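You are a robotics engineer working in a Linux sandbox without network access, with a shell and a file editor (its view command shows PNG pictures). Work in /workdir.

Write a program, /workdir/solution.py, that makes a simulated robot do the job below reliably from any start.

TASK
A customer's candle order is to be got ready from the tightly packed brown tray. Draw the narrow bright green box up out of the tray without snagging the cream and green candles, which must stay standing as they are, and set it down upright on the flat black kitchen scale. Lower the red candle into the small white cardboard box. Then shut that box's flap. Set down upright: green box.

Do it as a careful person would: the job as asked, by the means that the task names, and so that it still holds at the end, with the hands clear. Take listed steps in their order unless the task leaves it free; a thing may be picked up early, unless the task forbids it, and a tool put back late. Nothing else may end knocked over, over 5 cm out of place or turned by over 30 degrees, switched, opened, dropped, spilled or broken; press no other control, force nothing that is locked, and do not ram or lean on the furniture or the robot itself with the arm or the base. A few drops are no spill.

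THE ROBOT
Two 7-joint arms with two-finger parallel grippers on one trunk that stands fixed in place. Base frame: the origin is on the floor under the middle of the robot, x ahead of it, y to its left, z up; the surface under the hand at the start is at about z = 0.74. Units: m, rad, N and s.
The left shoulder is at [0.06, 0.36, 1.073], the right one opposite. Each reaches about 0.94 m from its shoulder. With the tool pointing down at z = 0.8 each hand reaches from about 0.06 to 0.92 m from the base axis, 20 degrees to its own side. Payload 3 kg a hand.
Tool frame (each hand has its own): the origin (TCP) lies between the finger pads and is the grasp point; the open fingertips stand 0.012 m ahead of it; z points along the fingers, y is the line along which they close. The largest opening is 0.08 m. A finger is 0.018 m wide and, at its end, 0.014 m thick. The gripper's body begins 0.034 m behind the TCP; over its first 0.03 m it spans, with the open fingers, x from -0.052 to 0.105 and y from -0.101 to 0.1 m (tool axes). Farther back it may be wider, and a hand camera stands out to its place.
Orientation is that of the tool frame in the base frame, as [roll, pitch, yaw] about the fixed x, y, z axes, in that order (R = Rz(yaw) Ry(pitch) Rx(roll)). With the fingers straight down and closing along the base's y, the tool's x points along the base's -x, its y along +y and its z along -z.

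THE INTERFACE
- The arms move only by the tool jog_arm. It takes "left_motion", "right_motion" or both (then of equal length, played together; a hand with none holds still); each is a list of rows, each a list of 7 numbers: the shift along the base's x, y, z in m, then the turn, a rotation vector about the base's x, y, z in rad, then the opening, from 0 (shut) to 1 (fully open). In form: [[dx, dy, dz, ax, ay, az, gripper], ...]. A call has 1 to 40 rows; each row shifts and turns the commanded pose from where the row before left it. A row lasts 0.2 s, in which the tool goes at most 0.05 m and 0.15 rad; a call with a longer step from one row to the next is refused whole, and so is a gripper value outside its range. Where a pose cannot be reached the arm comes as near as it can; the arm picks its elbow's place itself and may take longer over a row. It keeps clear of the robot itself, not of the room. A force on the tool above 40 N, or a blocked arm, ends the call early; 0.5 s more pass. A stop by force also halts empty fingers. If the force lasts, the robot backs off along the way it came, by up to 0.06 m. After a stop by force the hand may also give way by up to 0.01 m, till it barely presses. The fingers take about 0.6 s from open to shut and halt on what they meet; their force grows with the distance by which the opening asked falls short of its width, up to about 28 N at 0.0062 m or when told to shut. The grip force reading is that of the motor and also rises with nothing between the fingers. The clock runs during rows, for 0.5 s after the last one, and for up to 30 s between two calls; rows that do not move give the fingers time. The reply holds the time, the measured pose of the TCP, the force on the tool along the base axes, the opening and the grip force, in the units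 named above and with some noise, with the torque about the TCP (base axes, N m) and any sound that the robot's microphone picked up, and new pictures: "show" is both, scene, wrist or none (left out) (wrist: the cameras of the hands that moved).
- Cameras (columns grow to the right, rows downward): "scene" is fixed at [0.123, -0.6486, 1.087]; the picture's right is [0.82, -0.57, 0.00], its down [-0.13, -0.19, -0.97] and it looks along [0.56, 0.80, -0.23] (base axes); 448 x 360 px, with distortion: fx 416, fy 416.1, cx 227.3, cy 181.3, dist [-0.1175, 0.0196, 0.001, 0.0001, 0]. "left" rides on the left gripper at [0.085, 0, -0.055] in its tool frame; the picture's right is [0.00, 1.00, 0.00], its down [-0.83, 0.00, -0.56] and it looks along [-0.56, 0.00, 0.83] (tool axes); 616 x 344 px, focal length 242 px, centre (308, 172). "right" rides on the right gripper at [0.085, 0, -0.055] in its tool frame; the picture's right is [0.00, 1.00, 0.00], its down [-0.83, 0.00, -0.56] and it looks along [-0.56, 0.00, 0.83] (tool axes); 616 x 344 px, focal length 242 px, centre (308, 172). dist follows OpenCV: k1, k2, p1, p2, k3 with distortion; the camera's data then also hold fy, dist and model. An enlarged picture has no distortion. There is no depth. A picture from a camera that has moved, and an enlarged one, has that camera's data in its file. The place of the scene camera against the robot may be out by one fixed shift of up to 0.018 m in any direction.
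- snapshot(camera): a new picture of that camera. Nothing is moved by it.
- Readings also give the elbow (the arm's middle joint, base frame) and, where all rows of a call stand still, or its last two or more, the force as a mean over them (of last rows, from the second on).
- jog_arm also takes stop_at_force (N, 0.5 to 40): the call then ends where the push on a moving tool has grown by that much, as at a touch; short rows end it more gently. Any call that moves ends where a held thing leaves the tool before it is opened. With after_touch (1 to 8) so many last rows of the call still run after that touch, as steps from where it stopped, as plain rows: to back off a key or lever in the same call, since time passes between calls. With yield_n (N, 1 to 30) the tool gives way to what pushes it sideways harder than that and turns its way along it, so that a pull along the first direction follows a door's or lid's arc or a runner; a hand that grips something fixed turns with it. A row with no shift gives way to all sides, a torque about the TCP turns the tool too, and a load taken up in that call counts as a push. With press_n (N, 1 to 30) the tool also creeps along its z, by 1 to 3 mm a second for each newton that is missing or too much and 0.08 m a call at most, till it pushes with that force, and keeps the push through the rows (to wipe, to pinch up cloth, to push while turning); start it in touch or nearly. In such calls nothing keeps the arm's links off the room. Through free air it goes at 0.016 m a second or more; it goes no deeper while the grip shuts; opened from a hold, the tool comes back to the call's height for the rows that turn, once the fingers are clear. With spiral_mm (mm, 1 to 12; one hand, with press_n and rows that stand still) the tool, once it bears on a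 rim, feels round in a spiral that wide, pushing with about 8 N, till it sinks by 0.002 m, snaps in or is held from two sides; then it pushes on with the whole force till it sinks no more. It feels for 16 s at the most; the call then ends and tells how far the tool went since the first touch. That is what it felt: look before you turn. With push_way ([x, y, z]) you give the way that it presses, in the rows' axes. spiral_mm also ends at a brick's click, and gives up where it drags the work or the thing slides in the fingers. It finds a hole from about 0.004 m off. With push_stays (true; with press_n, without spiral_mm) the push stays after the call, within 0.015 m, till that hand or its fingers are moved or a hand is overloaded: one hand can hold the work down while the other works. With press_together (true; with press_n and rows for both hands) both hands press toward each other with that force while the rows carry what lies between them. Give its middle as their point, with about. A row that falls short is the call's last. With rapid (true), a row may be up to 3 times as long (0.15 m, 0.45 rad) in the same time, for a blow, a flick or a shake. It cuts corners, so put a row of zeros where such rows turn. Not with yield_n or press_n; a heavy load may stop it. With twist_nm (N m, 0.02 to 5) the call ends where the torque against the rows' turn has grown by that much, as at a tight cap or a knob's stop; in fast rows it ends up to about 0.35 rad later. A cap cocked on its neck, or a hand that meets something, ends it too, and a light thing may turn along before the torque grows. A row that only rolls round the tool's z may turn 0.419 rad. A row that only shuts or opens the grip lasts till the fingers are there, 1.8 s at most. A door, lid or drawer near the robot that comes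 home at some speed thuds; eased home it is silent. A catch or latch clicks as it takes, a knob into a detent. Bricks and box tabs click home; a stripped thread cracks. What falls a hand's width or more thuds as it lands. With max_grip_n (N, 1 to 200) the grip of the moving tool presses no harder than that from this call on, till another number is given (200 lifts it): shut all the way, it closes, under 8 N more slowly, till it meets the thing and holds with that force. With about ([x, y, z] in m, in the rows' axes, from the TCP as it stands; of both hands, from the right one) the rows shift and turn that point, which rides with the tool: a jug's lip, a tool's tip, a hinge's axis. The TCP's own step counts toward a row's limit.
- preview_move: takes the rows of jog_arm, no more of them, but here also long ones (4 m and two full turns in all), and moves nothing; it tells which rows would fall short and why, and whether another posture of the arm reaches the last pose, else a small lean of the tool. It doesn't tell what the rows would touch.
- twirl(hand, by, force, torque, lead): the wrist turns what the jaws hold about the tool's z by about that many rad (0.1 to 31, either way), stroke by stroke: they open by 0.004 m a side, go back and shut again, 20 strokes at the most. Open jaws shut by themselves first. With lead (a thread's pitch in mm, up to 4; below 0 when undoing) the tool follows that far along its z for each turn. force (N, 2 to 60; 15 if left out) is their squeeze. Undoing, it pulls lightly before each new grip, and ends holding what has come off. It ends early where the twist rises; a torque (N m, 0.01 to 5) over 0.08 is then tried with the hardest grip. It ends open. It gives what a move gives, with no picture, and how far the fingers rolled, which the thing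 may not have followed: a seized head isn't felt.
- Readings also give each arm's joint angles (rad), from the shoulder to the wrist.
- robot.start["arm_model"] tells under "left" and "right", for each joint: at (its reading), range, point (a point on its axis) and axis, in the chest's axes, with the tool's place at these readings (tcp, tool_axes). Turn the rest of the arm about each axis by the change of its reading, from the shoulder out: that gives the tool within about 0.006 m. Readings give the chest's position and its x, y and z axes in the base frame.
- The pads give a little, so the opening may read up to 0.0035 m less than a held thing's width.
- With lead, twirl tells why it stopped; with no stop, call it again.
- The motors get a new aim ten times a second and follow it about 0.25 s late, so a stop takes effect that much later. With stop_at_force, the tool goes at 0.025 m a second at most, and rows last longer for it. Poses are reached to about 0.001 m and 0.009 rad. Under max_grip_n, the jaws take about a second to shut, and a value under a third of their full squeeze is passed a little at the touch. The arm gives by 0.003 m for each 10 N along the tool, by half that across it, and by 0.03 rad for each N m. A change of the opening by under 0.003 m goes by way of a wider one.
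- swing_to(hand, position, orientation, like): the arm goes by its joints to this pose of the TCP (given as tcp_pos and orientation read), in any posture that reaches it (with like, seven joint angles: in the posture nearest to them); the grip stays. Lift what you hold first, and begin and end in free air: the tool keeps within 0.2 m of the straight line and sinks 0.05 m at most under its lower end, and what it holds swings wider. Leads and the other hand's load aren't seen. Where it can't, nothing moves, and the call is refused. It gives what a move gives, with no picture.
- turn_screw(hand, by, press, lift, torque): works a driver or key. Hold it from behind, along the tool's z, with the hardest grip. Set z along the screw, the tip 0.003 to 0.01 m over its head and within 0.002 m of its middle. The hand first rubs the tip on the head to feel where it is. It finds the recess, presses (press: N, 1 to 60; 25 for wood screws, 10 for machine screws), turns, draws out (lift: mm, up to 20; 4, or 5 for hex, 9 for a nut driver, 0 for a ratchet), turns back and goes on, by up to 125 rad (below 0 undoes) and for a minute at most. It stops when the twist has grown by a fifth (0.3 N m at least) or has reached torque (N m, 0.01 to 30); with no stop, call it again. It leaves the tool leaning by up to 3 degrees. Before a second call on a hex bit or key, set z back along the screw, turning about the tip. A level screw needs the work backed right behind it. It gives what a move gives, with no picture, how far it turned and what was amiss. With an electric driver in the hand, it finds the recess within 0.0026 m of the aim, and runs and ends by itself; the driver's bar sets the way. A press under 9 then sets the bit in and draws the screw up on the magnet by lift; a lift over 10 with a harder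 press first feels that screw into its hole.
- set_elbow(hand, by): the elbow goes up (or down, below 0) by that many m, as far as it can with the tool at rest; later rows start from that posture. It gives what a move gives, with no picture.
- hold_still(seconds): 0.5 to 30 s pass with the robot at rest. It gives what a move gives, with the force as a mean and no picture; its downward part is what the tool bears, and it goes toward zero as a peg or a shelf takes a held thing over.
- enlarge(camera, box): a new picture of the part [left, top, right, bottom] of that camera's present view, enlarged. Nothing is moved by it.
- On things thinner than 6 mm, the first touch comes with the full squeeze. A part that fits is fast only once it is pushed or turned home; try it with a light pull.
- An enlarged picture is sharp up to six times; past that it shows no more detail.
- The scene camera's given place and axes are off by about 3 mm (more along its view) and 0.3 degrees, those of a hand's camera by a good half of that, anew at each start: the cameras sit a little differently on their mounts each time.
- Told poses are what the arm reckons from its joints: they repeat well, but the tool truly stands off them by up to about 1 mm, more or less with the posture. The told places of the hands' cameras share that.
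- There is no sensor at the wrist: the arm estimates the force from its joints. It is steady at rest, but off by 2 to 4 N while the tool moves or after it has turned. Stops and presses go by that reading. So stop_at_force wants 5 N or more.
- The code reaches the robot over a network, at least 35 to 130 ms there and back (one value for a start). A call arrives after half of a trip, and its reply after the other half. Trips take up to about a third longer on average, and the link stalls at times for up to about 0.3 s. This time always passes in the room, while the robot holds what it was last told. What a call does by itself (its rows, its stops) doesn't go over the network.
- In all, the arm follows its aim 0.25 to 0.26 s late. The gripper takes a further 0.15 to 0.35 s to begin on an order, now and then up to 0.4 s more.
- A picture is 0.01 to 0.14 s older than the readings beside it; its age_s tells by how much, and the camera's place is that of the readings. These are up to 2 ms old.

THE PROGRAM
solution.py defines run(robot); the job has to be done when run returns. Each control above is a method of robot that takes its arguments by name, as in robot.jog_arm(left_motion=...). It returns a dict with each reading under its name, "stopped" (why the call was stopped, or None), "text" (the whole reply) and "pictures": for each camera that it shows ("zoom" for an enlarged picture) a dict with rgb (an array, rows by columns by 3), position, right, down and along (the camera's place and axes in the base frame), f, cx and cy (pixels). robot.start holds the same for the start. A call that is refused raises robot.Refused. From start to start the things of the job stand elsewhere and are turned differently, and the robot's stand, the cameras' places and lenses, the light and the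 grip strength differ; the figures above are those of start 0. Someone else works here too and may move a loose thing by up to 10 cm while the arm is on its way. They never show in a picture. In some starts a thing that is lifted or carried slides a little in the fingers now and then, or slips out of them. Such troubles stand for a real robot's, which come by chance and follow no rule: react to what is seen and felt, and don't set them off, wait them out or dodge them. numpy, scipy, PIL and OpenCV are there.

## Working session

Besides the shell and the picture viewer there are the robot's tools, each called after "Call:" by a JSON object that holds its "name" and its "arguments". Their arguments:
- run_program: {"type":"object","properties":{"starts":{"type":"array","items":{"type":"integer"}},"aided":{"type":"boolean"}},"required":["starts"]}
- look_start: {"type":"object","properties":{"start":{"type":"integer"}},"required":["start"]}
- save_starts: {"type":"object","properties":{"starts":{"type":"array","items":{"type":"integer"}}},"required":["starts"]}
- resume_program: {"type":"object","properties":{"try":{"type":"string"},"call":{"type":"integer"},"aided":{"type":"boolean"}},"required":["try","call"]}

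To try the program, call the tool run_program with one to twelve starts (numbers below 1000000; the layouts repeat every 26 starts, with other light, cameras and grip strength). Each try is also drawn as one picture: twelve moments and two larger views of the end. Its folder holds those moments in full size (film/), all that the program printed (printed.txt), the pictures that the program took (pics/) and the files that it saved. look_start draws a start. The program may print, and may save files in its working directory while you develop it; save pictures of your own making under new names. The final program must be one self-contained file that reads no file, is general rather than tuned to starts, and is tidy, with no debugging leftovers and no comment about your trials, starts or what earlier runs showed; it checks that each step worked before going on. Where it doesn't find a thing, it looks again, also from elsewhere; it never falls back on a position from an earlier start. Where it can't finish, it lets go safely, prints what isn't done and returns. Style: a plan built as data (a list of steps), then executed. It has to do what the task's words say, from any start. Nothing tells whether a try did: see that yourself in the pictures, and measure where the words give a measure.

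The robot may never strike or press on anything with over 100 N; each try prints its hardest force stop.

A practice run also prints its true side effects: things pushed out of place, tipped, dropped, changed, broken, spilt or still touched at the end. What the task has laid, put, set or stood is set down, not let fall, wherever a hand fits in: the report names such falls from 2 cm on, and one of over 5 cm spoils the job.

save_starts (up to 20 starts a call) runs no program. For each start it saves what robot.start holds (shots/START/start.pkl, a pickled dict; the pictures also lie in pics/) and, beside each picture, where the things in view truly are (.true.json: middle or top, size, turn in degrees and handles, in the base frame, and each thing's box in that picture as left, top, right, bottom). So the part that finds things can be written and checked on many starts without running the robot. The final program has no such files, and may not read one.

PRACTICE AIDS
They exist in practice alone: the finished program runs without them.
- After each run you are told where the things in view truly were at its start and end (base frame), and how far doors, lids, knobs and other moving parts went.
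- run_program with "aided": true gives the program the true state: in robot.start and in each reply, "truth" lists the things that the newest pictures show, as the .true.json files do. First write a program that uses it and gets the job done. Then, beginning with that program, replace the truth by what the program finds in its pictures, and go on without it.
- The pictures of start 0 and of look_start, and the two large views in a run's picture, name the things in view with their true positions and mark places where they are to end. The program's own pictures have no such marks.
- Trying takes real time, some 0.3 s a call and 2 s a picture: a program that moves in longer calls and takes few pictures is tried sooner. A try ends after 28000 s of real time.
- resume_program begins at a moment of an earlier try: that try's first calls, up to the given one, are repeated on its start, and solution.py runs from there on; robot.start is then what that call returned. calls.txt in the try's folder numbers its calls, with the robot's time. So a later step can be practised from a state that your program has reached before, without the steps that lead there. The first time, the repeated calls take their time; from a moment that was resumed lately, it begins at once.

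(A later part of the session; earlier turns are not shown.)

View /workdir/runs/008_start11/film.png

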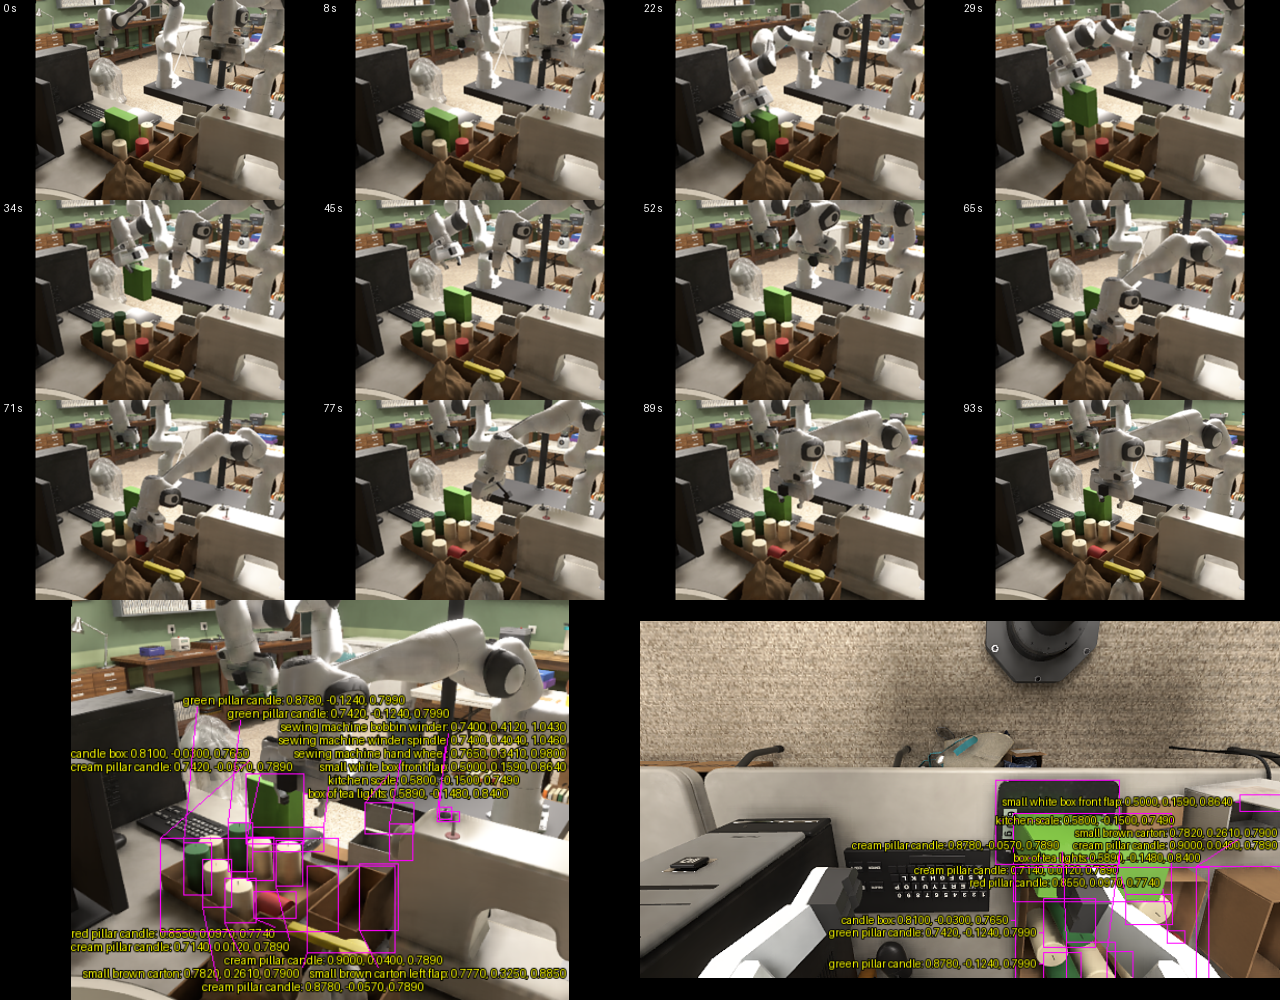

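```bash
cd /workdir && cat src/a_head.py src/b_vision.py
```

```text
"""Get a candle order ready: green box onto the scale, red candle into the white box, flap shut.

The job is the list PLAN at the end of this file. Each step finds its things in the pictures of
the hand cameras, acts, and checks the result; a step that is upset starts over with a new look.
"""
from collections import namedtuple
from itertools import product

import cv2
import numpy as np
from scipy.optimize import least_squares
from scipy.spatial.transform import Rotation

UP = np.array([0.0, 0.0, 1.0])
DEGREE = np.pi / 180

# The things of the job (m).
TABLE = 0.74
TRAY_FLOOR = TABLE + 0.004
TRAY_RIM = TABLE + 0.05
GREEN_BOX = np.array([0.16, 0.06, 0.165])
CANDLE_RADIUS = 0.03
RED_HEIGHT = 0.07
CREAM_TOP = TRAY_FLOOR + 0.09
GREEN_CANDLE_TOP = TRAY_FLOOR + 0.11
WICK = 0.01
SCALE = np.array([0.22, 0.17])
SCALE_TOP = TABLE + 0.018
BOX_OPENING = np.array([0.079, 0.129])
BOX_FLOOR = TABLE + 0.003
BOX_RIM = TABLE + 0.085
CARD = 0.003
HINGE_BACK = 0.0425
HINGE_HEIGHT = TABLE + 0.09
FLAP_LENGTH = 0.071

# The hand (m, tool axes) and the arm.
FULL_OPENING = 0.08
FINGERTIP = 0.012
FINGER_WIDTH = 0.018
PALM_BACK = 0.034
PALM_WIDTH = 0.04
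CAMERA = np.array([0.085, 0.0, -0.055])
CAMERA_TILT = 34 * DEGREE
SHOULDERS = {"left": np.array([0.06, 0.36, 1.073]), "right": np.array([0.06, -0.36, 1.073])}
MIDDLE_YAW = {"left": 110 * DEGREE, "right": 250 * DEGREE}
WRIST_BACK = 0.207
WRIST_OFFSET = 0.088
ARM_LENGTH = 0.719
CLEAR_HEIGHT = 1.0

# Colours: ranges of hue (degrees), saturation and value.
LIME = ((68, 102), (0.42, 1.0), (0.06, 1.0))
RED = ((-14, 12), (0.55, 1.0), (0.07, 1.0))
GLOSSY_RED = ((-20, 13), (0.2, 1.0), (0.04, 1.0))
CREAM = ((22, 70), (0.04, 0.42), (0.35, 1.0))
DARK_GREEN = ((95, 165), (0.28, 1.0), (0.08, 1.0))

Pose = namedtuple("Pose", "at axes")
Spot = namedtuple("Spot", "at yaw")
Aim = namedtuple("Aim", "at yaw lean")


class Setback(Exception):
    """Something went otherwise than planned; the step may start over."""


# ---------------------------------------------------------------- geometry

def heading(yaw):
    return np.array([np.cos(yaw), np.sin(yaw), 0.0])


def turn(vector):
    return Rotation.from_rotvec(vector).as_matrix()


def wrapped(angle, period=2 * np.pi):
    return (angle + period / 2) % period - period / 2


def nearest(angle, to, period=2 * np.pi):
    return to + wrapped(angle - to, period)


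def at_height(point, z):
    return np.array([point[0], point[1], z])


def apart(a, b):
    """Level distance between two points."""
    return float(np.hypot(a[0] - b[0], a[1] - b[1]))


def yaw_of(vector):
    return float(np.arctan2(vector[1], vector[0]))


def tool_axes(yaw, lean):
    """Fingers down with the hand's camera toward yaw; a lean above zero lowers the camera."""
    return turn(UP * yaw) @ np.diag([1.0, -1.0, -1.0]) @ turn([0.0, -lean, 0.0])


def raised(aim, by):
    return aim._replace(at=aim.at + UP * by)


def viewing(camera, yaw, tilt):
    """The aim that puts the camera at a place, looking away from yaw by tilt from straight down."""
    lean = tilt - CAMERA_TILT
    return Aim(np.asarray(camera) - tool_axes(yaw, lean) @ CAMERA, yaw, lean)


def facing(target, yaw, tilt, distance):
    return viewing(target + distance * (heading(yaw) * np.sin(tilt) + UP * np.cos(tilt)), yaw, tilt)


def cuboid(size, bevel=0.0012):
    corners = np.array(list(product((-1, 1), repeat=3)))
    return np.vstack([corners * (size / 2 - bevel * (1 - axis)) for axis in np.eye(3)])


def cylinder(radius, height, bevel=0.0015):
    ring = np.array([heading(a) for a in np.linspace(0, 2 * np.pi, 32, endpoint=False)])
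    return np.vstack([ring * (radius - inset) + side * UP * (height / 2 - bevel + inset)
                      for side in (-1, 1) for inset in (0.0, bevel)])


GREEN_SOLID = cuboid(GREEN_BOX)
RED_SOLID = cylinder(CANDLE_RADIUS, RED_HEIGHT)


# ---------------------------------------------------------------- pictures

class View:
    """One picture of a hand camera, with the means to relate it to the room."""

    FINGER_ROW = 232

    def __init__(self, picture):
        rgb = cv2.GaussianBlur(picture["rgb"].astype(np.float32) / 255, (0, 0), 0.6)
        self.position = np.asarray(picture["position"], float)
        lens = np.array([[picture["f"], 0, picture["cx"] - 0.5],
                         [0, picture["f"], picture["cy"] - 0.5], [0, 0, 1]])
        self.camera = lens @ np.array([picture["right"], picture["down"], picture["along"]])
        self.hsv = cv2.cvtColor(rgb, cv2.COLOR_RGB2HSV)
        self.shade = np.log(rgb.mean(axis=2) + 0.04)
        self.height, self.width = self.shade.shape
        self.clear = np.zeros_like(self.shade)
        self.clear[:self.FINGER_ROW] = 1

    def colour(self, ranges):
        (low, high), (pale, rich), (dark, bright) = ranges
        hue, saturation, value = self.hsv.transpose(2, 0, 1)
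        return (((hue - low) % 360 <= high - low) & (saturation >= pale) & (saturation <= rich)
                & (value >= dark) & (value <= bright)).astype(np.uint8)

    def project(self, points):
        p = (np.asarray(points) - self.position) @ self.camera.T
        return p[..., :2] / np.maximum(p[..., 2:], 0.004)

    def meet(self, mask, z):
        """Where the ray through the middle of a patch meets the level z, if within the arms' reach."""
        row, column = np.argwhere(mask).mean(axis=0)
        ray = np.linalg.solve(self.camera, [column, row, 1.0])
        point = self.position + ray * (z - self.position[2]) / min(ray[2], -1e-6)
        return point if 0.2 < point[0] < 1.0 and abs(point[1]) < 0.55 else None

    def sample(self, image, pixels):
        pixels = pixels.astype(np.float32)
        return cv2.remap(image, pixels[None, :, 0], pixels[None, :, 1], cv2.INTER_LINEAR)[0]

    def flatten(self, image, spot, cells, step):
        """The image as a map of the spot's level: rows run along its yaw, columns to the left."""
        ahead, left = heading(spot.yaw) * step, heading(spot.yaw + np.pi / 2) * step
        corner = spot.at - ahead * cells[0] - left * cells[1] - self.position
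        warp = self.camera @ np.column_stack([left, ahead, corner])
        return cv2.warpPerspective(image.astype(np.float32), warp, (2 * cells[1] + 1, 2 * cells[0] + 1),
                                   flags=cv2.INTER_LINEAR | cv2.WARP_INVERSE_MAP)


def softened(contrast, scale):
    return contrast / (np.abs(contrast) + scale)


def widened(mask, size):
    return cv2.dilate(mask, np.ones((size, size), np.uint8))


def patches(mask, least, thinnest=3):
    """The larger connected parts of a mask, largest first."""
    mask = cv2.morphologyEx(mask, cv2.MORPH_OPEN, np.ones((thinnest, thinnest), np.uint8))
    _, labels, stats, _ = cv2.connectedComponentsWithStats(mask)
    areas = stats[1:, cv2.CC_STAT_AREA]
    return [(labels == 1 + k).astype(np.uint8) for k in np.argsort(-areas)[:3] if areas[k] >= least]


def lime_patches(view):
    """Bright green patches, without the green candles' dim flanks that take on their colour."""
    found = []
    for rough in patches(view.colour(LIME), 400):
        hue, _, value = np.median(view.hsv[rough > 0], axis=0)
        lit = view.colour(((hue - 13, hue + 7), (0.27, 1.0), (0.58 * value, 1.0)))
        shaded = view.colour(((hue - 6, hue + 3), (0.48, 0.72), (0.3 * value, 1.0)))
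        parts = patches((lit | shaded) & widened(rough, 9), rough.sum() / 12, 5)
        found += [sum(parts)] if parts else []
    return found


def red_patches(view):
    return patches(view.colour(RED), 80)


def glossy_red_patches(view):
    """The red candle from close by, where the glare on its top belongs to it."""
    return patches(view.colour(GLOSSY_RED), 2000, 5)


# ---------------------------------------------------------------- the green box and the candles

def outline_of(view, solid, pose):
    pixels = view.project(pose.at + solid @ pose.axes.T).astype(np.float32)
    return cv2.convexHull(pixels)[:, 0].astype(float)


def beyond(outline, points):
    """How far each point lies outside a convex outline, in pixels; below zero inside it."""
    sides = np.roll(outline, -1, axis=0) - outline
    normals = sides[:, ::-1] * (1, -1) / (np.linalg.norm(sides, axis=1, keepdims=True) + 1e-9)
    return (points @ normals.T - (normals * outline).sum(axis=1)).max(axis=1)


def fit_solid(view, mask, solid, pose_of, start, firmness):
    """Lay a solid's outline round a patch, of which other things may hide parts.

    pose_of makes a pose from the numbers that are fitted. Returns those numbers and how well the
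    patch bears the outline out, from 0 to 1.
    """
    contours, _ = cv2.findContours(mask, cv2.RETR_EXTERNAL, cv2.CHAIN_APPROX_NONE)
    edge = np.vstack(contours)[:, 0].astype(float)
    edge = edge[((edge > 1) & (edge < (view.width - 2, view.height - 2))).all(axis=1)]
    start = numbers = np.asarray(start, float)
    if len(edge) < 20:
        return numbers, 0.0
    points = edge[::max(1, len(edge) // 200)]

    def misfit(values, leeway):
        gap = beyond(outline_of(view, solid, pose_of(values)), points) + 0.5
        gap = gap / (1 + (gap / leeway) ** 2) ** np.where(gap > 0, 0.25, 0.5)
        return np.concatenate([gap, firmness * (values - start)])

    def slope(values, leeway):
        return np.column_stack([(misfit(values + d, leeway) - misfit(values - d, leeway)) / 2e-4
                                for d in 1e-4 * np.eye(len(values))])

    for leeway in (10.0, 1.5):
        numbers = least_squares(misfit, numbers, slope, args=(leeway,), x_scale=0.01, max_nfev=15).x
    outline = outline_of(view, solid, pose_of(numbers))
    corners = [np.round(np.clip(outline, -1e4, 1e4)).astype(np.int32)]
    drawn = cv2.polylines(np.zeros_like(mask), corners, True, 1)
    filled = cv2.fillPoly(np.zeros_like(mask), corners, 1)
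    tolerance = max(1.8, np.sqrt(mask.sum()) / 50)
    borne_out = (np.abs(beyond(outline, edge) + 0.5) < tolerance).sum() / max(drawn.sum(), 1)
    covered = (mask & filled).sum() / max(filled.sum(), 1)
    spilled = (mask > filled).sum() / mask.sum()
    return numbers, float((min(borne_out, 1.0) + covered) / 2 - 3 * spilled)


def find_solid(view, masks, solid, stances, least):
    """The best fit of a resting solid. A stance is (height of its middle, axes, yaws to try)."""
    best, quality = None, least
    for mask, (z, axes, yaws), hidden in product(masks, stances, (0.0, 0.5)):
        guess = view.meet(mask, z + hidden * (z - TABLE))
        if guess is None:
            continue

        def pose_of(numbers, z=z, axes=axes):
            return Pose(at_height(numbers, z), turn(UP * numbers[2] * 10) @ axes)

        for yaw in yaws:
            numbers, fit = fit_solid(view, mask, solid, pose_of, [guess[0], guess[1], yaw / 10], 1.0)
            if fit > quality:
                best, quality = pose_of(numbers), fit
    NOTE("solid", quality)  #DEV
    return best


def find_green_box(view, near=None, floor=None):
    """Middle and long direction of the green box, standing in the tray or on the scale."""
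    floors = [TRAY_FLOOR if floor is None else floor]
    yaws = DEGREE * np.arange(-90, 90, 45)
    pose = find_solid(view, lime_patches(view), GREEN_SOLID,
                      [(z + GREEN_BOX[2] / 2, np.eye(3), yaws) for z in floors], 0.45)
    return pose and Spot(pose.at, yaw_of(pose.axes[:, 0]))


def find_red_candle(view, near=None):
    """Middle of the red candle; its yaw is None while it stands, else that of its axis."""
    masks = red_patches(view)
    standing = (TRAY_FLOOR + RED_HEIGHT / 2, np.eye(3), [0.0])
    lying = (TRAY_FLOOR + CANDLE_RADIUS, turn([0, np.pi / 2, 0]), DEGREE * np.arange(-90, 90, 45))
    pose = (find_solid(view, masks, RED_SOLID, [standing], 0.8)
            or find_solid(view, masks, RED_SOLID, [standing, lying], 0.45))
    return pose and Spot(pose.at, None if pose.axes[2, 2] > 0.5 else yaw_of(pose.axes[:, 2]))


def find_candles(view, around):
    """Tops of the cream and the green candles near a point."""
    step, cells, tops = 0.002, (100, 100), []
    radius = CANDLE_RADIUS / step
    rows, columns = np.mgrid[-18:19, -18:19]
    distance = np.hypot(rows, columns) + 1e-6
    disc = (distance < radius - 2) / (distance < radius - 2).sum()
    ring = np.exp(-(distance - radius + 0.3) ** 2)
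    ring /= ring.sum() * distance ** 2
    for colour, z in ((CREAM, CREAM_TOP), (DARK_GREEN, GREEN_CANDLE_TOP)):
        spot = Spot(at_height(around, z), 0.0)
        filled = cv2.filter2D(view.flatten(view.colour(colour), spot, cells, step), -1, disc)
        ahead, left = np.gradient(view.flatten(view.shade, spot, cells, step))
        strength = np.hypot(ahead, left) + 1e-6
        weight = softened(strength, 0.04) / strength ** 2
        rim = (cv2.filter2D((ahead ** 2 - left ** 2) * weight, -1, ring * (rows ** 2 - columns ** 2))
               + cv2.filter2D(2 * ahead * left * weight, -1, ring * 2 * rows * columns))
        score = rim * (filled > 0.8)
        while score.max() > 0.33:
            row, column = np.unravel_index(score.argmax(), score.shape)
            tops.append(spot.at + step * np.array([row - cells[0], column - cells[1], 0]))
            cv2.circle(score, (int(column), int(row)), int(1.7 * radius), 0, -1)
    return tops


# ---------------------------------------------------------------- the scale and the white box

def dark_within(inside, on, outside):
    return softened(outside - inside, 0.25)


def bright_rim(inside, on, outside):
    return softened(on - inside, 0.12) * (0.75 + 0.25 * softened(on - outside, 0.06))


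Rectangle = namedtuple("Rectangle", "size z edge gap")
SCALE_SHAPE = Rectangle(SCALE, SCALE_TOP - 0.005, dark_within, 0.007)
RIM_SHAPE = Rectangle(BOX_OPENING + CARD, BOX_RIM, bright_rim, 0.0035)


def rectangle_scores(view, usable, shape, spot, leeway, step, if_hidden):
    """For the rectangle tried all round the spot: how well all four of its sides show."""
    span, gap = round(leeway / step), round(shape.gap / step)
    half = np.round(shape.size / 2 / step).astype(int)
    cells = half + span + gap
    shade = view.flatten(view.shade, spot, cells, step)
    valid = view.flatten(usable, spot, cells, step) > 0.99
    score = 1.0
    for axis, side in product((0, 1), (-1, 1)):
        inside, outside = np.roll(shade, side * gap, axis), np.roll(shade, -side * gap, axis)
        seen = np.roll(valid, gap, axis) & np.roll(valid, -gap, axis)
        contrast = np.where(seen, shape.edge(inside, shade, outside), np.float32(if_hidden))
        length = int(0.88 * half[1 - axis]) * 2 + 1
        row, column = cells + side * half * (np.arange(2) == axis)
        mean = cv2.blur(contrast, (length, 1) if axis == 0 else (1, length))
        score = score * np.maximum(mean[row - span:row + span + 1, column - span:column + span + 1], 0.03)
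    return score ** 0.25


def find_rectangle(view, shape, near):
    """A level rectangle: in full view anywhere on the table, or partly hidden about where it was."""
    usable = view.clear * (1 - widened(view.colour(LIME) | view.colour(RED), 5))
    if near is None:
        spot, if_hidden, wide = Spot(np.array([0.6, 0.0, shape.z]), 0.0), 0.0, (90, 2.5, 0.45)
    else:
        spot, if_hidden, wide = near, 0.25, (40, 2.0, 0.13)
    for (sweep, pitch, leeway), step in ((wide, shape.gap / 2), ((2.4, 0.4, shape.gap), shape.gap / 7)):
        quality, at = 0.0, spot.at
        for yaw in spot.yaw + DEGREE * np.arange(-sweep, sweep + pitch / 2, pitch):
            score = rectangle_scores(view, usable, shape, Spot(at, yaw), leeway, step, if_hidden)
            if score.max() > quality:
                row, column = np.array(np.unravel_index(score.argmax(), score.shape)) - len(score) // 2
                middle = at + step * (row * heading(yaw) + column * heading(yaw + np.pi / 2))
                spot, quality = Spot(middle, yaw), score.max()
    NOTE("rectangle", quality)  #DEV
    return spot if quality > 0.45 else None


def find_scale(view, near=None):
    """Middle and long direction of the scale."""
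    return find_rectangle(view, SCALE_SHAPE, near)


def find_white_box(view, near=None):
    """Middle of the open box's rim; its yaw points from the hinge across the opening."""
    rim = find_rectangle(view, RIM_SHAPE, near)
    if rim is None or near is not None:
        return rim
    either = [Spot(rim.at, wrapped(rim.yaw + half_turn)) for half_turn in (0.0, np.pi)]
    return max(either, key=lambda box: find_flap(view, box, 70, 130)[1])


def hinge_of(box):
    return at_height(box.at - heading(box.yaw) * HINGE_BACK, HINGE_HEIGHT)


def flap_contrast(view, box, angle):
    """How well the picture bears out the bright lip and the sides of a flap at this angle."""
    toward, across = heading(box.yaw), heading(box.yaw + np.pi / 2) * BOX_OPENING[1] / 2
    hinge = hinge_of(box)
    lip = hinge + FLAP_LENGTH * (toward * np.cos(angle) + UP * np.sin(angle))

    def rises(a, b, off):
        points = a + np.linspace(0.08, 0.92, 24)[:, None] * (b - a)
        pixels = view.project(points)
        normal = view.project(points + 0.01 * off) - pixels
        normal /= np.linalg.norm(normal, axis=1, keepdims=True) + 1e-9
        profile = np.array([view.sample(view.shade, pixels + k * normal) for k in range(-3, 4)])
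        return softened(profile[:-2] - profile[2:], 0.1) * view.sample(view.clear, pixels)

    sides = [np.abs(rises(hinge + side, lip + side, side)).mean(axis=1).max() for side in (across, -across)]
    return (2 * rises(lip - across, lip + across, toward).mean(axis=1).max() + sum(sides)) / 4


def find_flap(view, box, low=0, high=140):
    """The flap's angle (zero is shut) and how clearly it shows."""
    angles = DEGREE * np.arange(low, high + 1, 2)
    contrasts = [flap_contrast(view, box, angle) for angle in angles]
    NOTE("flap", angles[np.argmax(contrasts)] / DEGREE, max(contrasts))  #DEV
    return angles[np.argmax(contrasts)], max(contrasts)
```

```bash
cd /workdir && cat src/c_arms.py src/d_steps.py
```

```text
# ---------------------------------------------------------------- the hands

class Load:
    """A thing between the pads, where it can slide and swivel but not go sideways."""

    def __init__(self, hand, thing, middle):
        tool = hand.tool
        self.hand, self.thing, self.taken_at = hand, thing, hand.aim
        self.gripped = Pose(tool.axes.T @ (middle - tool.at), tool.axes.T @ turn(UP * hand.aim.yaw))
        self.slide = np.zeros(3)
        self.at_first = self.measure()

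    def in_tool(self, slide):
        """The thing's pose in the tool frame after a slide of (along x, along z, swivel / 20)."""
        swivel = turn([0.0, slide[2] * 20, 0.0])
        return Pose(swivel @ self.gripped.at + [slide[0], 0.0, slide[1]], swivel @ self.gripped.axes)

    def measure(self):
        view, tool = self.hand.look(), self.hand.tool

        def pose_of(slide):
            held = self.in_tool(slide)
            return Pose(tool.at + tool.axes @ held.at, tool.axes @ held.axes)

        for mask in self.thing.patches(view)[:1]:
            slide, fit = fit_solid(view, mask, self.thing.solid, pose_of, self.slide, 300.0)
            NOTE("held", fit, slide * [1000, 1000, 20 / DEGREE])  #DEV
            if fit > 0.5:
                return slide
        return None

    def update(self):
        """See how far the thing has slid since it was gripped."""
        now = self.measure()
        if now is not None and self.at_first is not None:
            self.slide = now - self.at_first

    @property
    def upright_lean(self):
        return self.taken_at.lean + self.slide[2] * 20

    def aim_over(self, point, yaw, lean):
        """The aim at which the thing is centred on the point and just touches its level."""
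        held, axes = self.in_tool(self.slide), tool_axes(yaw, lean)
        corners = (held.at + self.thing.solid @ held.axes.T) @ axes.T
        return Aim(point - at_height(axes @ held.at, corners[:, 2].min()), yaw, lean)


class Hand:
    """One arm with its gripper and its camera."""

    TURN_PER_ROW = 0.12
    ROWS_PER_CALL = 40
    THINNEST_LOAD = 0.045

    def __init__(self, robot, side):
        self.robot, self.side, self.readings = robot, side, robot.start
        self.opening, self.load = FULL_OPENING, None

    @property
    def tool(self):
        return Pose(np.array(self.readings[self.side + "_tcp_pos"]),
                    Rotation.from_euler("xyz", self.readings[self.side + "_orientation"]).as_matrix())

    @property
    def aim(self):
        at, axes = self.tool
        return Aim(at, self.within_turn(yaw_of(axes[:, 1]) + np.pi / 2), -np.arcsin(axes[2, 0]))

    @property
    def width(self):
        return self.readings[self.side + "_opening"]

    def within_turn(self, yaw, period=2 * np.pi):
        return nearest(yaw, MIDDLE_YAW[self.side], period)

    def reach_to_spare(self, aim):
        along = tool_axes(aim.yaw, aim.lean)[:, 2]
        wrist = aim.at - WRIST_BACK * along - SHOULDERS[self.side]
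        return ARM_LENGTH - np.hypot(np.linalg.norm(np.cross(wrist, along)) - WRIST_OFFSET, wrist @ along)

    def look(self):
        return View(self.robot.snapshot(camera=self.side)["pictures"][self.side])

    def jog(self, steps, **options):
        """Play rows of shift and turn; returns why they were stopped, or None."""
        rows = [[*map(float, step), self.opening / FULL_OPENING] for step in steps]
        for first in range(0, len(rows), self.ROWS_PER_CALL):
            motion = {self.side + "_motion": rows[first:first + self.ROWS_PER_CALL]}
            self.readings = self.robot.jog_arm(**motion, **options)
            if self.readings["stopped"]:
                break
        if self.load and self.width < self.THINNEST_LOAD:
            lost, self.load = self.load, None
            raise Setback(f"the {lost.thing.name} has slipped out of the fingers")
        return self.readings["stopped"]

    def steps_through(self, aims, pace):
        poses, last = [self.tool], self.aim
        for aim in aims:
            aim = aim._replace(yaw=self.within_turn(aim.yaw))
            angle = np.hypot(aim.yaw - last.yaw, aim.lean - last.lean)
            count = int(np.ceil(max(np.linalg.norm(aim.at - last.at) / pace, angle / self.TURN_PER_ROW) - 0.05))
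            for share in np.linspace(0, 1, count + 1)[1:]:
                at, yaw, lean = (a + share * (b - a) for a, b in zip(last, aim))
                poses.append(Pose(at, tool_axes(yaw, lean)))
            last = aim
        return [np.r_[b.at - a.at, Rotation.from_matrix(b.axes @ a.axes.T).as_rotvec()]
                for a, b in zip(poses, poses[1:])]

    def move(self, *aims, pace=0.035):
        """Go through free air from aim to aim, pace metres to a row, and come to rest."""
        stopped = self.jog(self.steps_through(aims, pace) + [np.zeros(6)])
        if stopped:
            raise Setback(f"the {self.side} arm was stopped: {stopped}")
        if np.linalg.norm(self.tool.at - aims[-1].at) > 0.008:
            raise Setback(f"the {self.side} hand falls short of its aim")

    def travel(self, aim, pace=0.035):
        """Go to an aim; sideways only at the higher of the two levels, or above the things."""
        now = self.aim
        level = min(max(now.at[2], aim.at[2]), CLEAR_HEIGHT)
        self.move(*(raised(end, max(level - end.at[2], 0.0)) for end in (now, aim)), aim, pace=pace)

    def rise_to(self, z, pace=0.02):
        if self.tool.at[2] < z:
            self.move(raised(self.aim, z - self.tool.at[2]), pace=pace)

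    def feel(self, aim, pace, force):
        """Go slowly toward an aim; tells whether something was touched on the way."""
        return bool(self.jog(self.steps_through([aim], pace) + [np.zeros(6)], stop_at_force=force))

    def open_to(self, opening):
        self.opening, self.load = opening, None
        self.jog(np.zeros((5, 6)))

    def take(self, thing, middle):
        self.open_to(0.0)
        if abs(self.width - thing.width) > 0.006:
            raise Setback(f"the fingers have not closed on the {thing.name}")
        self.load = Load(self, thing, middle)

    def set_down(self, aim, opening):
        """Lower the load till it rests, which it should at the aim, and let go."""
        for _ in range(2):
            if not self.feel(raised(aim, -0.009), 0.003, 6):
                raise Setback(f"nothing is under the {self.load.thing.name}")
            NOTE("touch", 1000 * (self.tool.at[2] - aim.at[2]))  #DEV
            if self.tool.at[2] - aim.at[2] < 0.008:
                return self.open_to(opening)
        raise Setback(f"something is in the way of the {self.load.thing.name}")


# ---------------------------------------------------------------- keeping track of the things

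Thing = namedtuple("Thing", "name find patches solid width", defaults=(None, None, None))
GREEN = Thing("green box", find_green_box, lime_patches, GREEN_SOLID, GREEN_BOX[1])
CANDLE = Thing("red candle", find_red_candle, glossy_red_patches, RED_SOLID, 2 * CANDLE_RADIUS)
KITCHEN_SCALE = Thing("scale", find_scale)
WHITE_BOX = Thing("white box", find_white_box)

# Where each hand's camera surveys the table from, one place after the other: x, y and tilt.
SURVEY_HEIGHT = 1.2
SURVEYS = {
    "right": [(0.45, -0.12, 18), (0.55, -0.22, 18), (0.38, -0.25, 10), (0.56, -0.08, 30)],
    "left": [(0.55, 0.14, 4), (0.5, 0.1, 28), (0.46, 0.26, 4), (0.6, 0.05, 10), (0.38, 0.12, 10)],
}
RESTS = {"right": (0.4, -0.33, 16), "left": (0.38, 0.3, 16)}


def survey_aim(x, y, tilt):
    return viewing([x, y, SURVEY_HEIGHT], np.pi, tilt * DEGREE)


class Job:
    """The two hands, and where their cameras have last seen the things."""

    def __init__(self, robot):
        self.left, self.right = Hand(robot, "left"), Hand(robot, "right")
        self.places, self.sweep_from = {}, None

    def locate(self, thing, hand):
        """A thing's place; if it isn't known, the hand looks from one viewpoint after the other."""
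        for viewpoint in SURVEYS[hand.side]:
            if self.places.get(thing.name) is None:
                hand.travel(survey_aim(*viewpoint))
                self.places[thing.name] = thing.find(hand.look())
                NOTE("locate", thing.name, self.places[thing.name])  #DEV
        if self.places[thing.name] is None:
            raise Setback(f"the {thing.name} is nowhere to be seen")
        return self.places[thing.name]

    def sight(self, thing, view, leeway=np.inf):
        """A thing's place in a new picture; a setback if it has shifted by more than the leeway."""
        before = self.places[thing.name]
        now = self.places[thing.name] = thing.find(view, before)
        NOTE("sight", thing.name, now)  #DEV
        if now is None:
            raise Setback(f"the {thing.name} is no longer where it was")
        turned = 0.0 if None in (now.yaw, before.yaw) else abs(wrapped(now.yaw - before.yaw, np.pi))
        if apart(now.at, before.at) + 0.06 * turned > leeway:
            raise Setback(f"the {thing.name} has been moved")
        return now


def lift_hands(job):
    """Bring both hands up and back, away from whatever stands on the table."""
    for hand in (job.left, job.right):
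        at = hand.tool.at
        hand.move(hand.aim._replace(at=np.array([min(at[0], 0.47), at[1], max(at[2], 1.17)])))
    job.left.travel(survey_aim(*RESTS["left"]))


# ---------------------------------------------------------------- the green box

def green_grasp(hand, box):
    """Across the middle of the top, leaning no more than the arm's reach asks for."""
    yaw = hand.within_turn(box.yaw, np.pi)
    for lean in DEGREE * np.arange(0, 31, 5):
        depth = PALM_BACK * np.cos(lean) - PALM_WIDTH / 2 * np.sin(lean) - 0.006
        grasp = Aim(box.at + UP * (GREEN_BOX[2] / 2 - depth), yaw, lean)
        if min(hand.reach_to_spare(grasp), hand.reach_to_spare(raised(grasp, 0.13))) > 0.02:
            break
    return grasp


def watch_scale(job):
    """Put the left camera where it sees the scale from the side, past the right hand."""
    scale = job.locate(KITCHEN_SCALE, job.left if job.right.load else job.right)
    job.left.travel(facing(scale.at, 115 * DEGREE, 42 * DEGREE, 0.46))


def grip_green_box(job):
    hand = job.right
    box = job.locate(GREEN, hand)
    for height, back, leeway in ((0.14, 0.02, np.inf), (0.09, 0.01, 0.015), (0.045, 0.0, 0.008)):
        grasp = green_grasp(hand, box)
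        hand.travel(raised(grasp._replace(at=grasp.at + back * heading(grasp.yaw)), height))
        box = job.sight(GREEN, hand.look(), leeway)
    if hand.feel(green_grasp(hand, box), 0.005, 8):
        raise Setback("the fingers touched something beside the green box")
    job.places[GREEN.name] = None
    hand.take(GREEN, box.at)


def draw_up_green_box(job):
    """Straight up, till the box's foot is above the candles even if it has slid."""
    hand, load = job.right, job.right.load
    hand.rise_to(load.taken_at.at[2] + 0.015, pace=0.004)
    for _ in range(2):
        clear = load.aim_over(UP * (GREEN_CANDLE_TOP + WICK + 0.008), hand.aim.yaw, hand.aim.lean)
        hand.rise_to(clear.at[2], pace=0.01)
        load.update()


def set_green_box_on_scale(job):
    hand, load = job.right, job.right.load
    watch_scale(job)
    scale = job.sight(KITCHEN_SCALE, job.left.look())

    def standing():
        return load.aim_over(at_height(scale.at, SCALE_TOP), nearest(scale.yaw, load.taken_at.yaw, np.pi),
                             load.upright_lean)

    over_candles = GREEN_CANDLE_TOP + WICK + 0.025 - SCALE_TOP
    above = raised(standing(), over_candles)
    hand.move(hand.aim._replace(at=at_height(0.9 * hand.tool.at + 0.1 * above.at, above.at[2])), above, pace=0.025)
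    scale = job.sight(KITCHEN_SCALE, job.left.look(), 0.025)
    load.update()
    hand.travel(raised(standing(), 0.03), pace=0.02)
    load.update()
    hand.set_down(standing(), FULL_OPENING)


def check_green_box(job):
    hand, scale = job.right, job.places[KITCHEN_SCALE.name]
    hand.move(raised(hand.aim, 0.05), raised(hand.aim._replace(at=hand.tool.at + 0.02 * heading(hand.aim.yaw)), 0.15),
              pace=0.02)
    box = find_green_box(hand.look(), floor=SCALE_TOP)
    NOTE("check green", box)  #DEV
    if box is None or apart(box.at, scale.at) > 0.035:
        raise Setback("the green box does not stand on the scale")
    hand.travel(survey_aim(*RESTS["right"]))


# ---------------------------------------------------------------- the red candle

# This lean keeps the back of the hand off the open flap; the depth keeps the palm above the rim.
CANDLE_LEAN = 15 * DEGREE
CANDLE_DEPTH = 0.012

# Points on the underside of the open hand: palm, the block behind it, camera and fingers.
HAND_POINTS = np.array([
    *product((-0.02, 0.0, 0.02), np.linspace(-0.102, 0.102, 21), [-PALM_BACK]),
    *product((-0.052, -0.036), (-0.016, 0.0, 0.016), [-0.043]),
    *[(x, y, z) for x, z in ((0.075, -0.06), (0.085, -0.053), (0.094, -0.047), (0.102, -0.058), (0.11, -0.07))
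      for y in (-0.013, 0.0, 0.013)],
    *product((-0.01, 0.01), (-0.062, -0.052, -0.04, 0.04, 0.052, 0.062), [FINGERTIP]),
])


def room_for_hand(aim, tops):
    """The least distance between the hand at this aim and the candles with these tops."""
    points = aim.at + HAND_POINTS @ tool_axes(aim.yaw, aim.lean).T
    room = 0.02
    for top in tops:
        beside = np.linalg.norm(points[:, :2] - top[:2], axis=1) - CANDLE_RADIUS
        room = min(room, np.maximum(beside, points[:, 2] - top[2]).min())
    return room


def candle_grasp(hand, candle, tops):
    """Round the candle's upper end, turned to where its neighbours leave the most room."""
    at = candle.at + UP * (RED_HEIGHT / 2 - CANDLE_DEPTH)
    grasps = [Aim(at, yaw, CANDLE_LEAN) for yaw in DEGREE * np.arange(80, 261, 2)]
    return max(grasps, key=lambda grasp: min(room_for_hand(grasp, tops), hand.reach_to_spare(grasp))
               - 0.002 * abs(grasp.yaw - np.pi))


def over_hinge(box):
    """The aim from which the camera looks into the white box and sees its flap as well."""
    return facing(hinge_of(box), box.yaw, 10 * DEGREE, 0.24)


def inspect_white_box(job):
    hand = job.left
    box = job.locate(WHITE_BOX, hand)
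    hand.travel(facing(box.at + 0.015 * heading(box.yaw), np.pi, 0.0, 0.28))
    view = hand.look()
    box = job.sight(WHITE_BOX, view, 0.05)
    if find_flap(view, box, 50, 140)[0] < 80 * DEGREE:
        raise Setback("the flap is not open wide enough")


def grip_red_candle(job):
    hand = job.left
    candle = job.locate(CANDLE, hand)
    hand.travel(viewing(candle.at + [-0.155, 0.02, 0.28], np.pi, 35 * DEGREE))
    view = hand.look()
    candle = job.sight(CANDLE, view, 0.05)
    if candle.yaw is not None:
        raise Setback("the red candle has fallen over")
    tops = find_candles(view, candle.at)
    grasp = candle_grasp(hand, candle, tops)
    NOTE("grasp", grasp.yaw / DEGREE, room_for_hand(grasp, tops), hand.reach_to_spare(grasp), len(tops))  #DEV
    for height in (0.11, 0.05):
        hand.travel(raised(grasp, height), pace=0.025)
        job.sight(CANDLE, hand.look(), 0.008)
    # Wide open, a finger would land on the tray's rim: narrow the grip for the last of the way.
    for opening, aim in ((FULL_OPENING, grasp._replace(at=at_height(grasp.at, TRAY_RIM + 0.019))), (0.065, grasp)):
        if opening != hand.opening:
            hand.open_to(opening)
        if hand.feel(aim, 0.005, 6):
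            raise Setback("the hand touched something beside the red candle")
    job.places[CANDLE.name] = None
    hand.take(CANDLE, candle.at)


def lift_red_candle(job):
    hand, load = job.left, job.left.load
    hand.rise_to(load.taken_at.at[2] + 0.015, pace=0.004)
    hand.rise_to(load.aim_over(UP * (GREEN_CANDLE_TOP + WICK + 0.012), 0.0, CANDLE_LEAN).at[2], pace=0.012)
    load.update()


def lower_candle_into_box(job):
    hand, load = job.left, job.left.load
    box = job.locate(WHITE_BOX, hand)

    def standing():
        return load.aim_over(at_height(box.at + 0.002 * heading(box.yaw), BOX_FLOOR), box.yaw, CANDLE_LEAN)

    over_flap = HINGE_HEIGHT + FLAP_LENGTH + 0.03 - BOX_FLOOR
    above = raised(standing()._replace(at=standing().at + 0.015 * heading(box.yaw)), over_flap)
    halfway = Aim(at_height((hand.tool.at + above.at) / 2, above.at[2]),
                  (hand.aim.yaw + hand.within_turn(above.yaw)) / 2, CANDLE_LEAN)
    hand.move(halfway, above, pace=0.025)
    box = job.sight(WHITE_BOX, hand.look(), 0.02)
    load.update()
    hand.travel(raised(standing(), BOX_RIM + 0.02 - BOX_FLOOR), pace=0.02)
    box = job.sight(WHITE_BOX, hand.look(), 0.008)
    load.update()
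    hand.move(raised(standing(), BOX_RIM + 0.012 - BOX_FLOOR), pace=0.005)
    hand.set_down(standing(), 0.072)


def check_red_candle(job):
    hand, box = job.left, job.places[WHITE_BOX.name]
    hand.rise_to(HINGE_HEIGHT + FLAP_LENGTH + 0.03, pace=0.012)
    hand.travel(over_hinge(box))
    view = hand.look()
    box = job.sight(WHITE_BOX, view)
    middles = [view.meet(mask, BOX_FLOOR + RED_HEIGHT) for mask in red_patches(view)]
    if not any(middle is not None and (np.abs(turn(-UP * box.yaw) @ (middle - box.at))[:2] < BOX_OPENING / 2).all()
               for middle in middles):
        raise Setback("the red candle is not in the white box")


# ---------------------------------------------------------------- the flap

OVER_FLAP = HINGE_HEIGHT + FLAP_LENGTH + 0.035


def behind_flap(box, angle):
    """The aim at which the fingertips lie against the outside of the flap, near its lip."""
    toward = heading(box.yaw)
    along, outward = toward * np.cos(angle) + UP * np.sin(angle), UP * np.cos(angle) - toward * np.sin(angle)
    touch = hinge_of(box) + along * (FLAP_LENGTH - 0.015) + outward * CARD
    return Aim(touch - toward * FINGER_WIDTH / 2 + UP * FINGERTIP, box.yaw, 0.0)


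def reach_behind_flap(job):
    hand = job.left
    hand.opening = FULL_OPENING / 2
    hand.travel(over_hinge(job.locate(WHITE_BOX, hand)))
    view = hand.look()
    box = job.sight(WHITE_BOX, view, 0.03)
    job.sweep_from = max(find_flap(view, box, 70, 140)[0], np.pi / 2) + 25 * DEGREE
    hand.travel(Aim(at_height(behind_flap(box, job.sweep_from).at, OVER_FLAP), box.yaw, -26 * DEGREE))
    job.sight(WHITE_BOX, hand.look(), 0.008)


def shut_flap(job):
    """Fold the flap over along its arc, and ease it down onto its seat."""
    hand, box = job.left, job.places[WHITE_BOX.name]
    arc = [behind_flap(box, angle) for angle in np.linspace(job.sweep_from, 6 * DEGREE, 10)]
    hand.opening = FULL_OPENING / 2
    hand.move(raised(arc[0], OVER_FLAP - arc[0].at[2]), arc[0], pace=0.012)
    hand.move(*arc[1:], pace=0.004)
    shut = behind_flap(box, 0.0)
    touched = hand.feel(raised(shut, -0.006), 0.0004, 5)
    NOTE("flap touch", touched, 1000 * (hand.tool.at[2] - shut.at[2]))  #DEV
    if not touched or hand.tool.at[2] > shut.at[2] + 0.005:
        raise Setback("the flap did not come down on its seat")


def check_flap(job):
    hand, box = job.left, job.places[WHITE_BOX.name]
    hand.rise_to(hand.tool.at[2] + 0.04, pace=0.008)
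    hand.opening = FULL_OPENING
    hand.travel(facing(box.at, box.yaw, 35 * DEGREE, 0.24))
    angle, contrast = find_flap(hand.look(), box, 0, 100)
    if angle > 7 * DEGREE or contrast < 0.4:
        raise Setback("the flap is not shut")


def clear_hands(job):
    for hand in (job.left, job.right):
        hand.travel(survey_aim(*RESTS[hand.side]))


# ---------------------------------------------------------------- the plan

# After a setback the plan goes on at `again`, or repeats the step if a hand still has its load.
Step = namedtuple("Step", "name action again")
PLAN = [
    Step("lift the hands", lift_hands, lift_hands),
    Step("find the scale", watch_scale, watch_scale),
    Step("grip the green box", grip_green_box, grip_green_box),
    Step("draw the green box up out of the tray", draw_up_green_box, grip_green_box),
    Step("set the green box upright on the scale", set_green_box_on_scale, grip_green_box),
    Step("see that the green box stands on the scale", check_green_box, grip_green_box),
    Step("find the white box open", inspect_white_box, inspect_white_box),
    Step("grip the red candle", grip_red_candle, grip_red_candle),
    Step("lift the red candle", lift_red_candle, grip_red_candle),
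    Step("lower the red candle into the white box", lower_candle_into_box, inspect_white_box),
    Step("see that the red candle is in the white box", check_red_candle, inspect_white_box),
    Step("reach behind the flap", reach_behind_flap, reach_behind_flap),
    Step("shut the flap", shut_flap, reach_behind_flap),
    Step("see that the flap is shut", check_flap, shut_flap),
    Step("take the hands clear", clear_hands, clear_hands),
]
TRIES_PER_STEP = 4


def back_off(job):
    """After a setback: an empty hand opens, and both get clear of the things."""
    for hand in (job.left, job.right):
        if not hand.load and hand.opening < 0.07:
            hand.open_to(0.072)
        hand.rise_to(CLEAR_HEIGHT, pace=0.012)
        if not hand.load:
            hand.opening = FULL_OPENING


def let_go(job):
    """Put what a hand still holds back where it was taken from."""
    for hand in (job.left, job.right):
        if hand.load:
            taken_at = hand.load.taken_at
            hand.travel(raised(taken_at, 0.14), pace=0.02)
            hand.feel(raised(taken_at, -0.005), 0.004, 6)
            hand.open_to(0.072)
    back_off(job)


def run(robot):
    job, troubles = Job(robot), (Setback, robot.Refused)
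    actions, tries, index = [step.action for step in PLAN], [0] * len(PLAN), 0
    while index < len(PLAN) and tries[index] < TRIES_PER_STEP:
        step = PLAN[index]
        NOTE("STEP", step.name)  #DEV
        try:
            step.action(job)
            index += 1
        except troubles as trouble:
            print(f"{step.name}: {trouble}")
            tries[index] += 1
            try:
                back_off(job)
            except troubles as trouble:
                print(f"backing off: {trouble}")
            if tries[index] < TRIES_PER_STEP and not (job.left.load or job.right.load):
                index = actions.index(step.again)
    if index == len(PLAN):
        print("done: the green box stands on the scale, the red candle is in the white box, its flap is shut")
        return
    try:
        let_go(job)
    except troubles as trouble:
        print(f"letting go: {trouble}")
    print("not done: " + "; ".join(step.name for step in PLAN[index:]))
```

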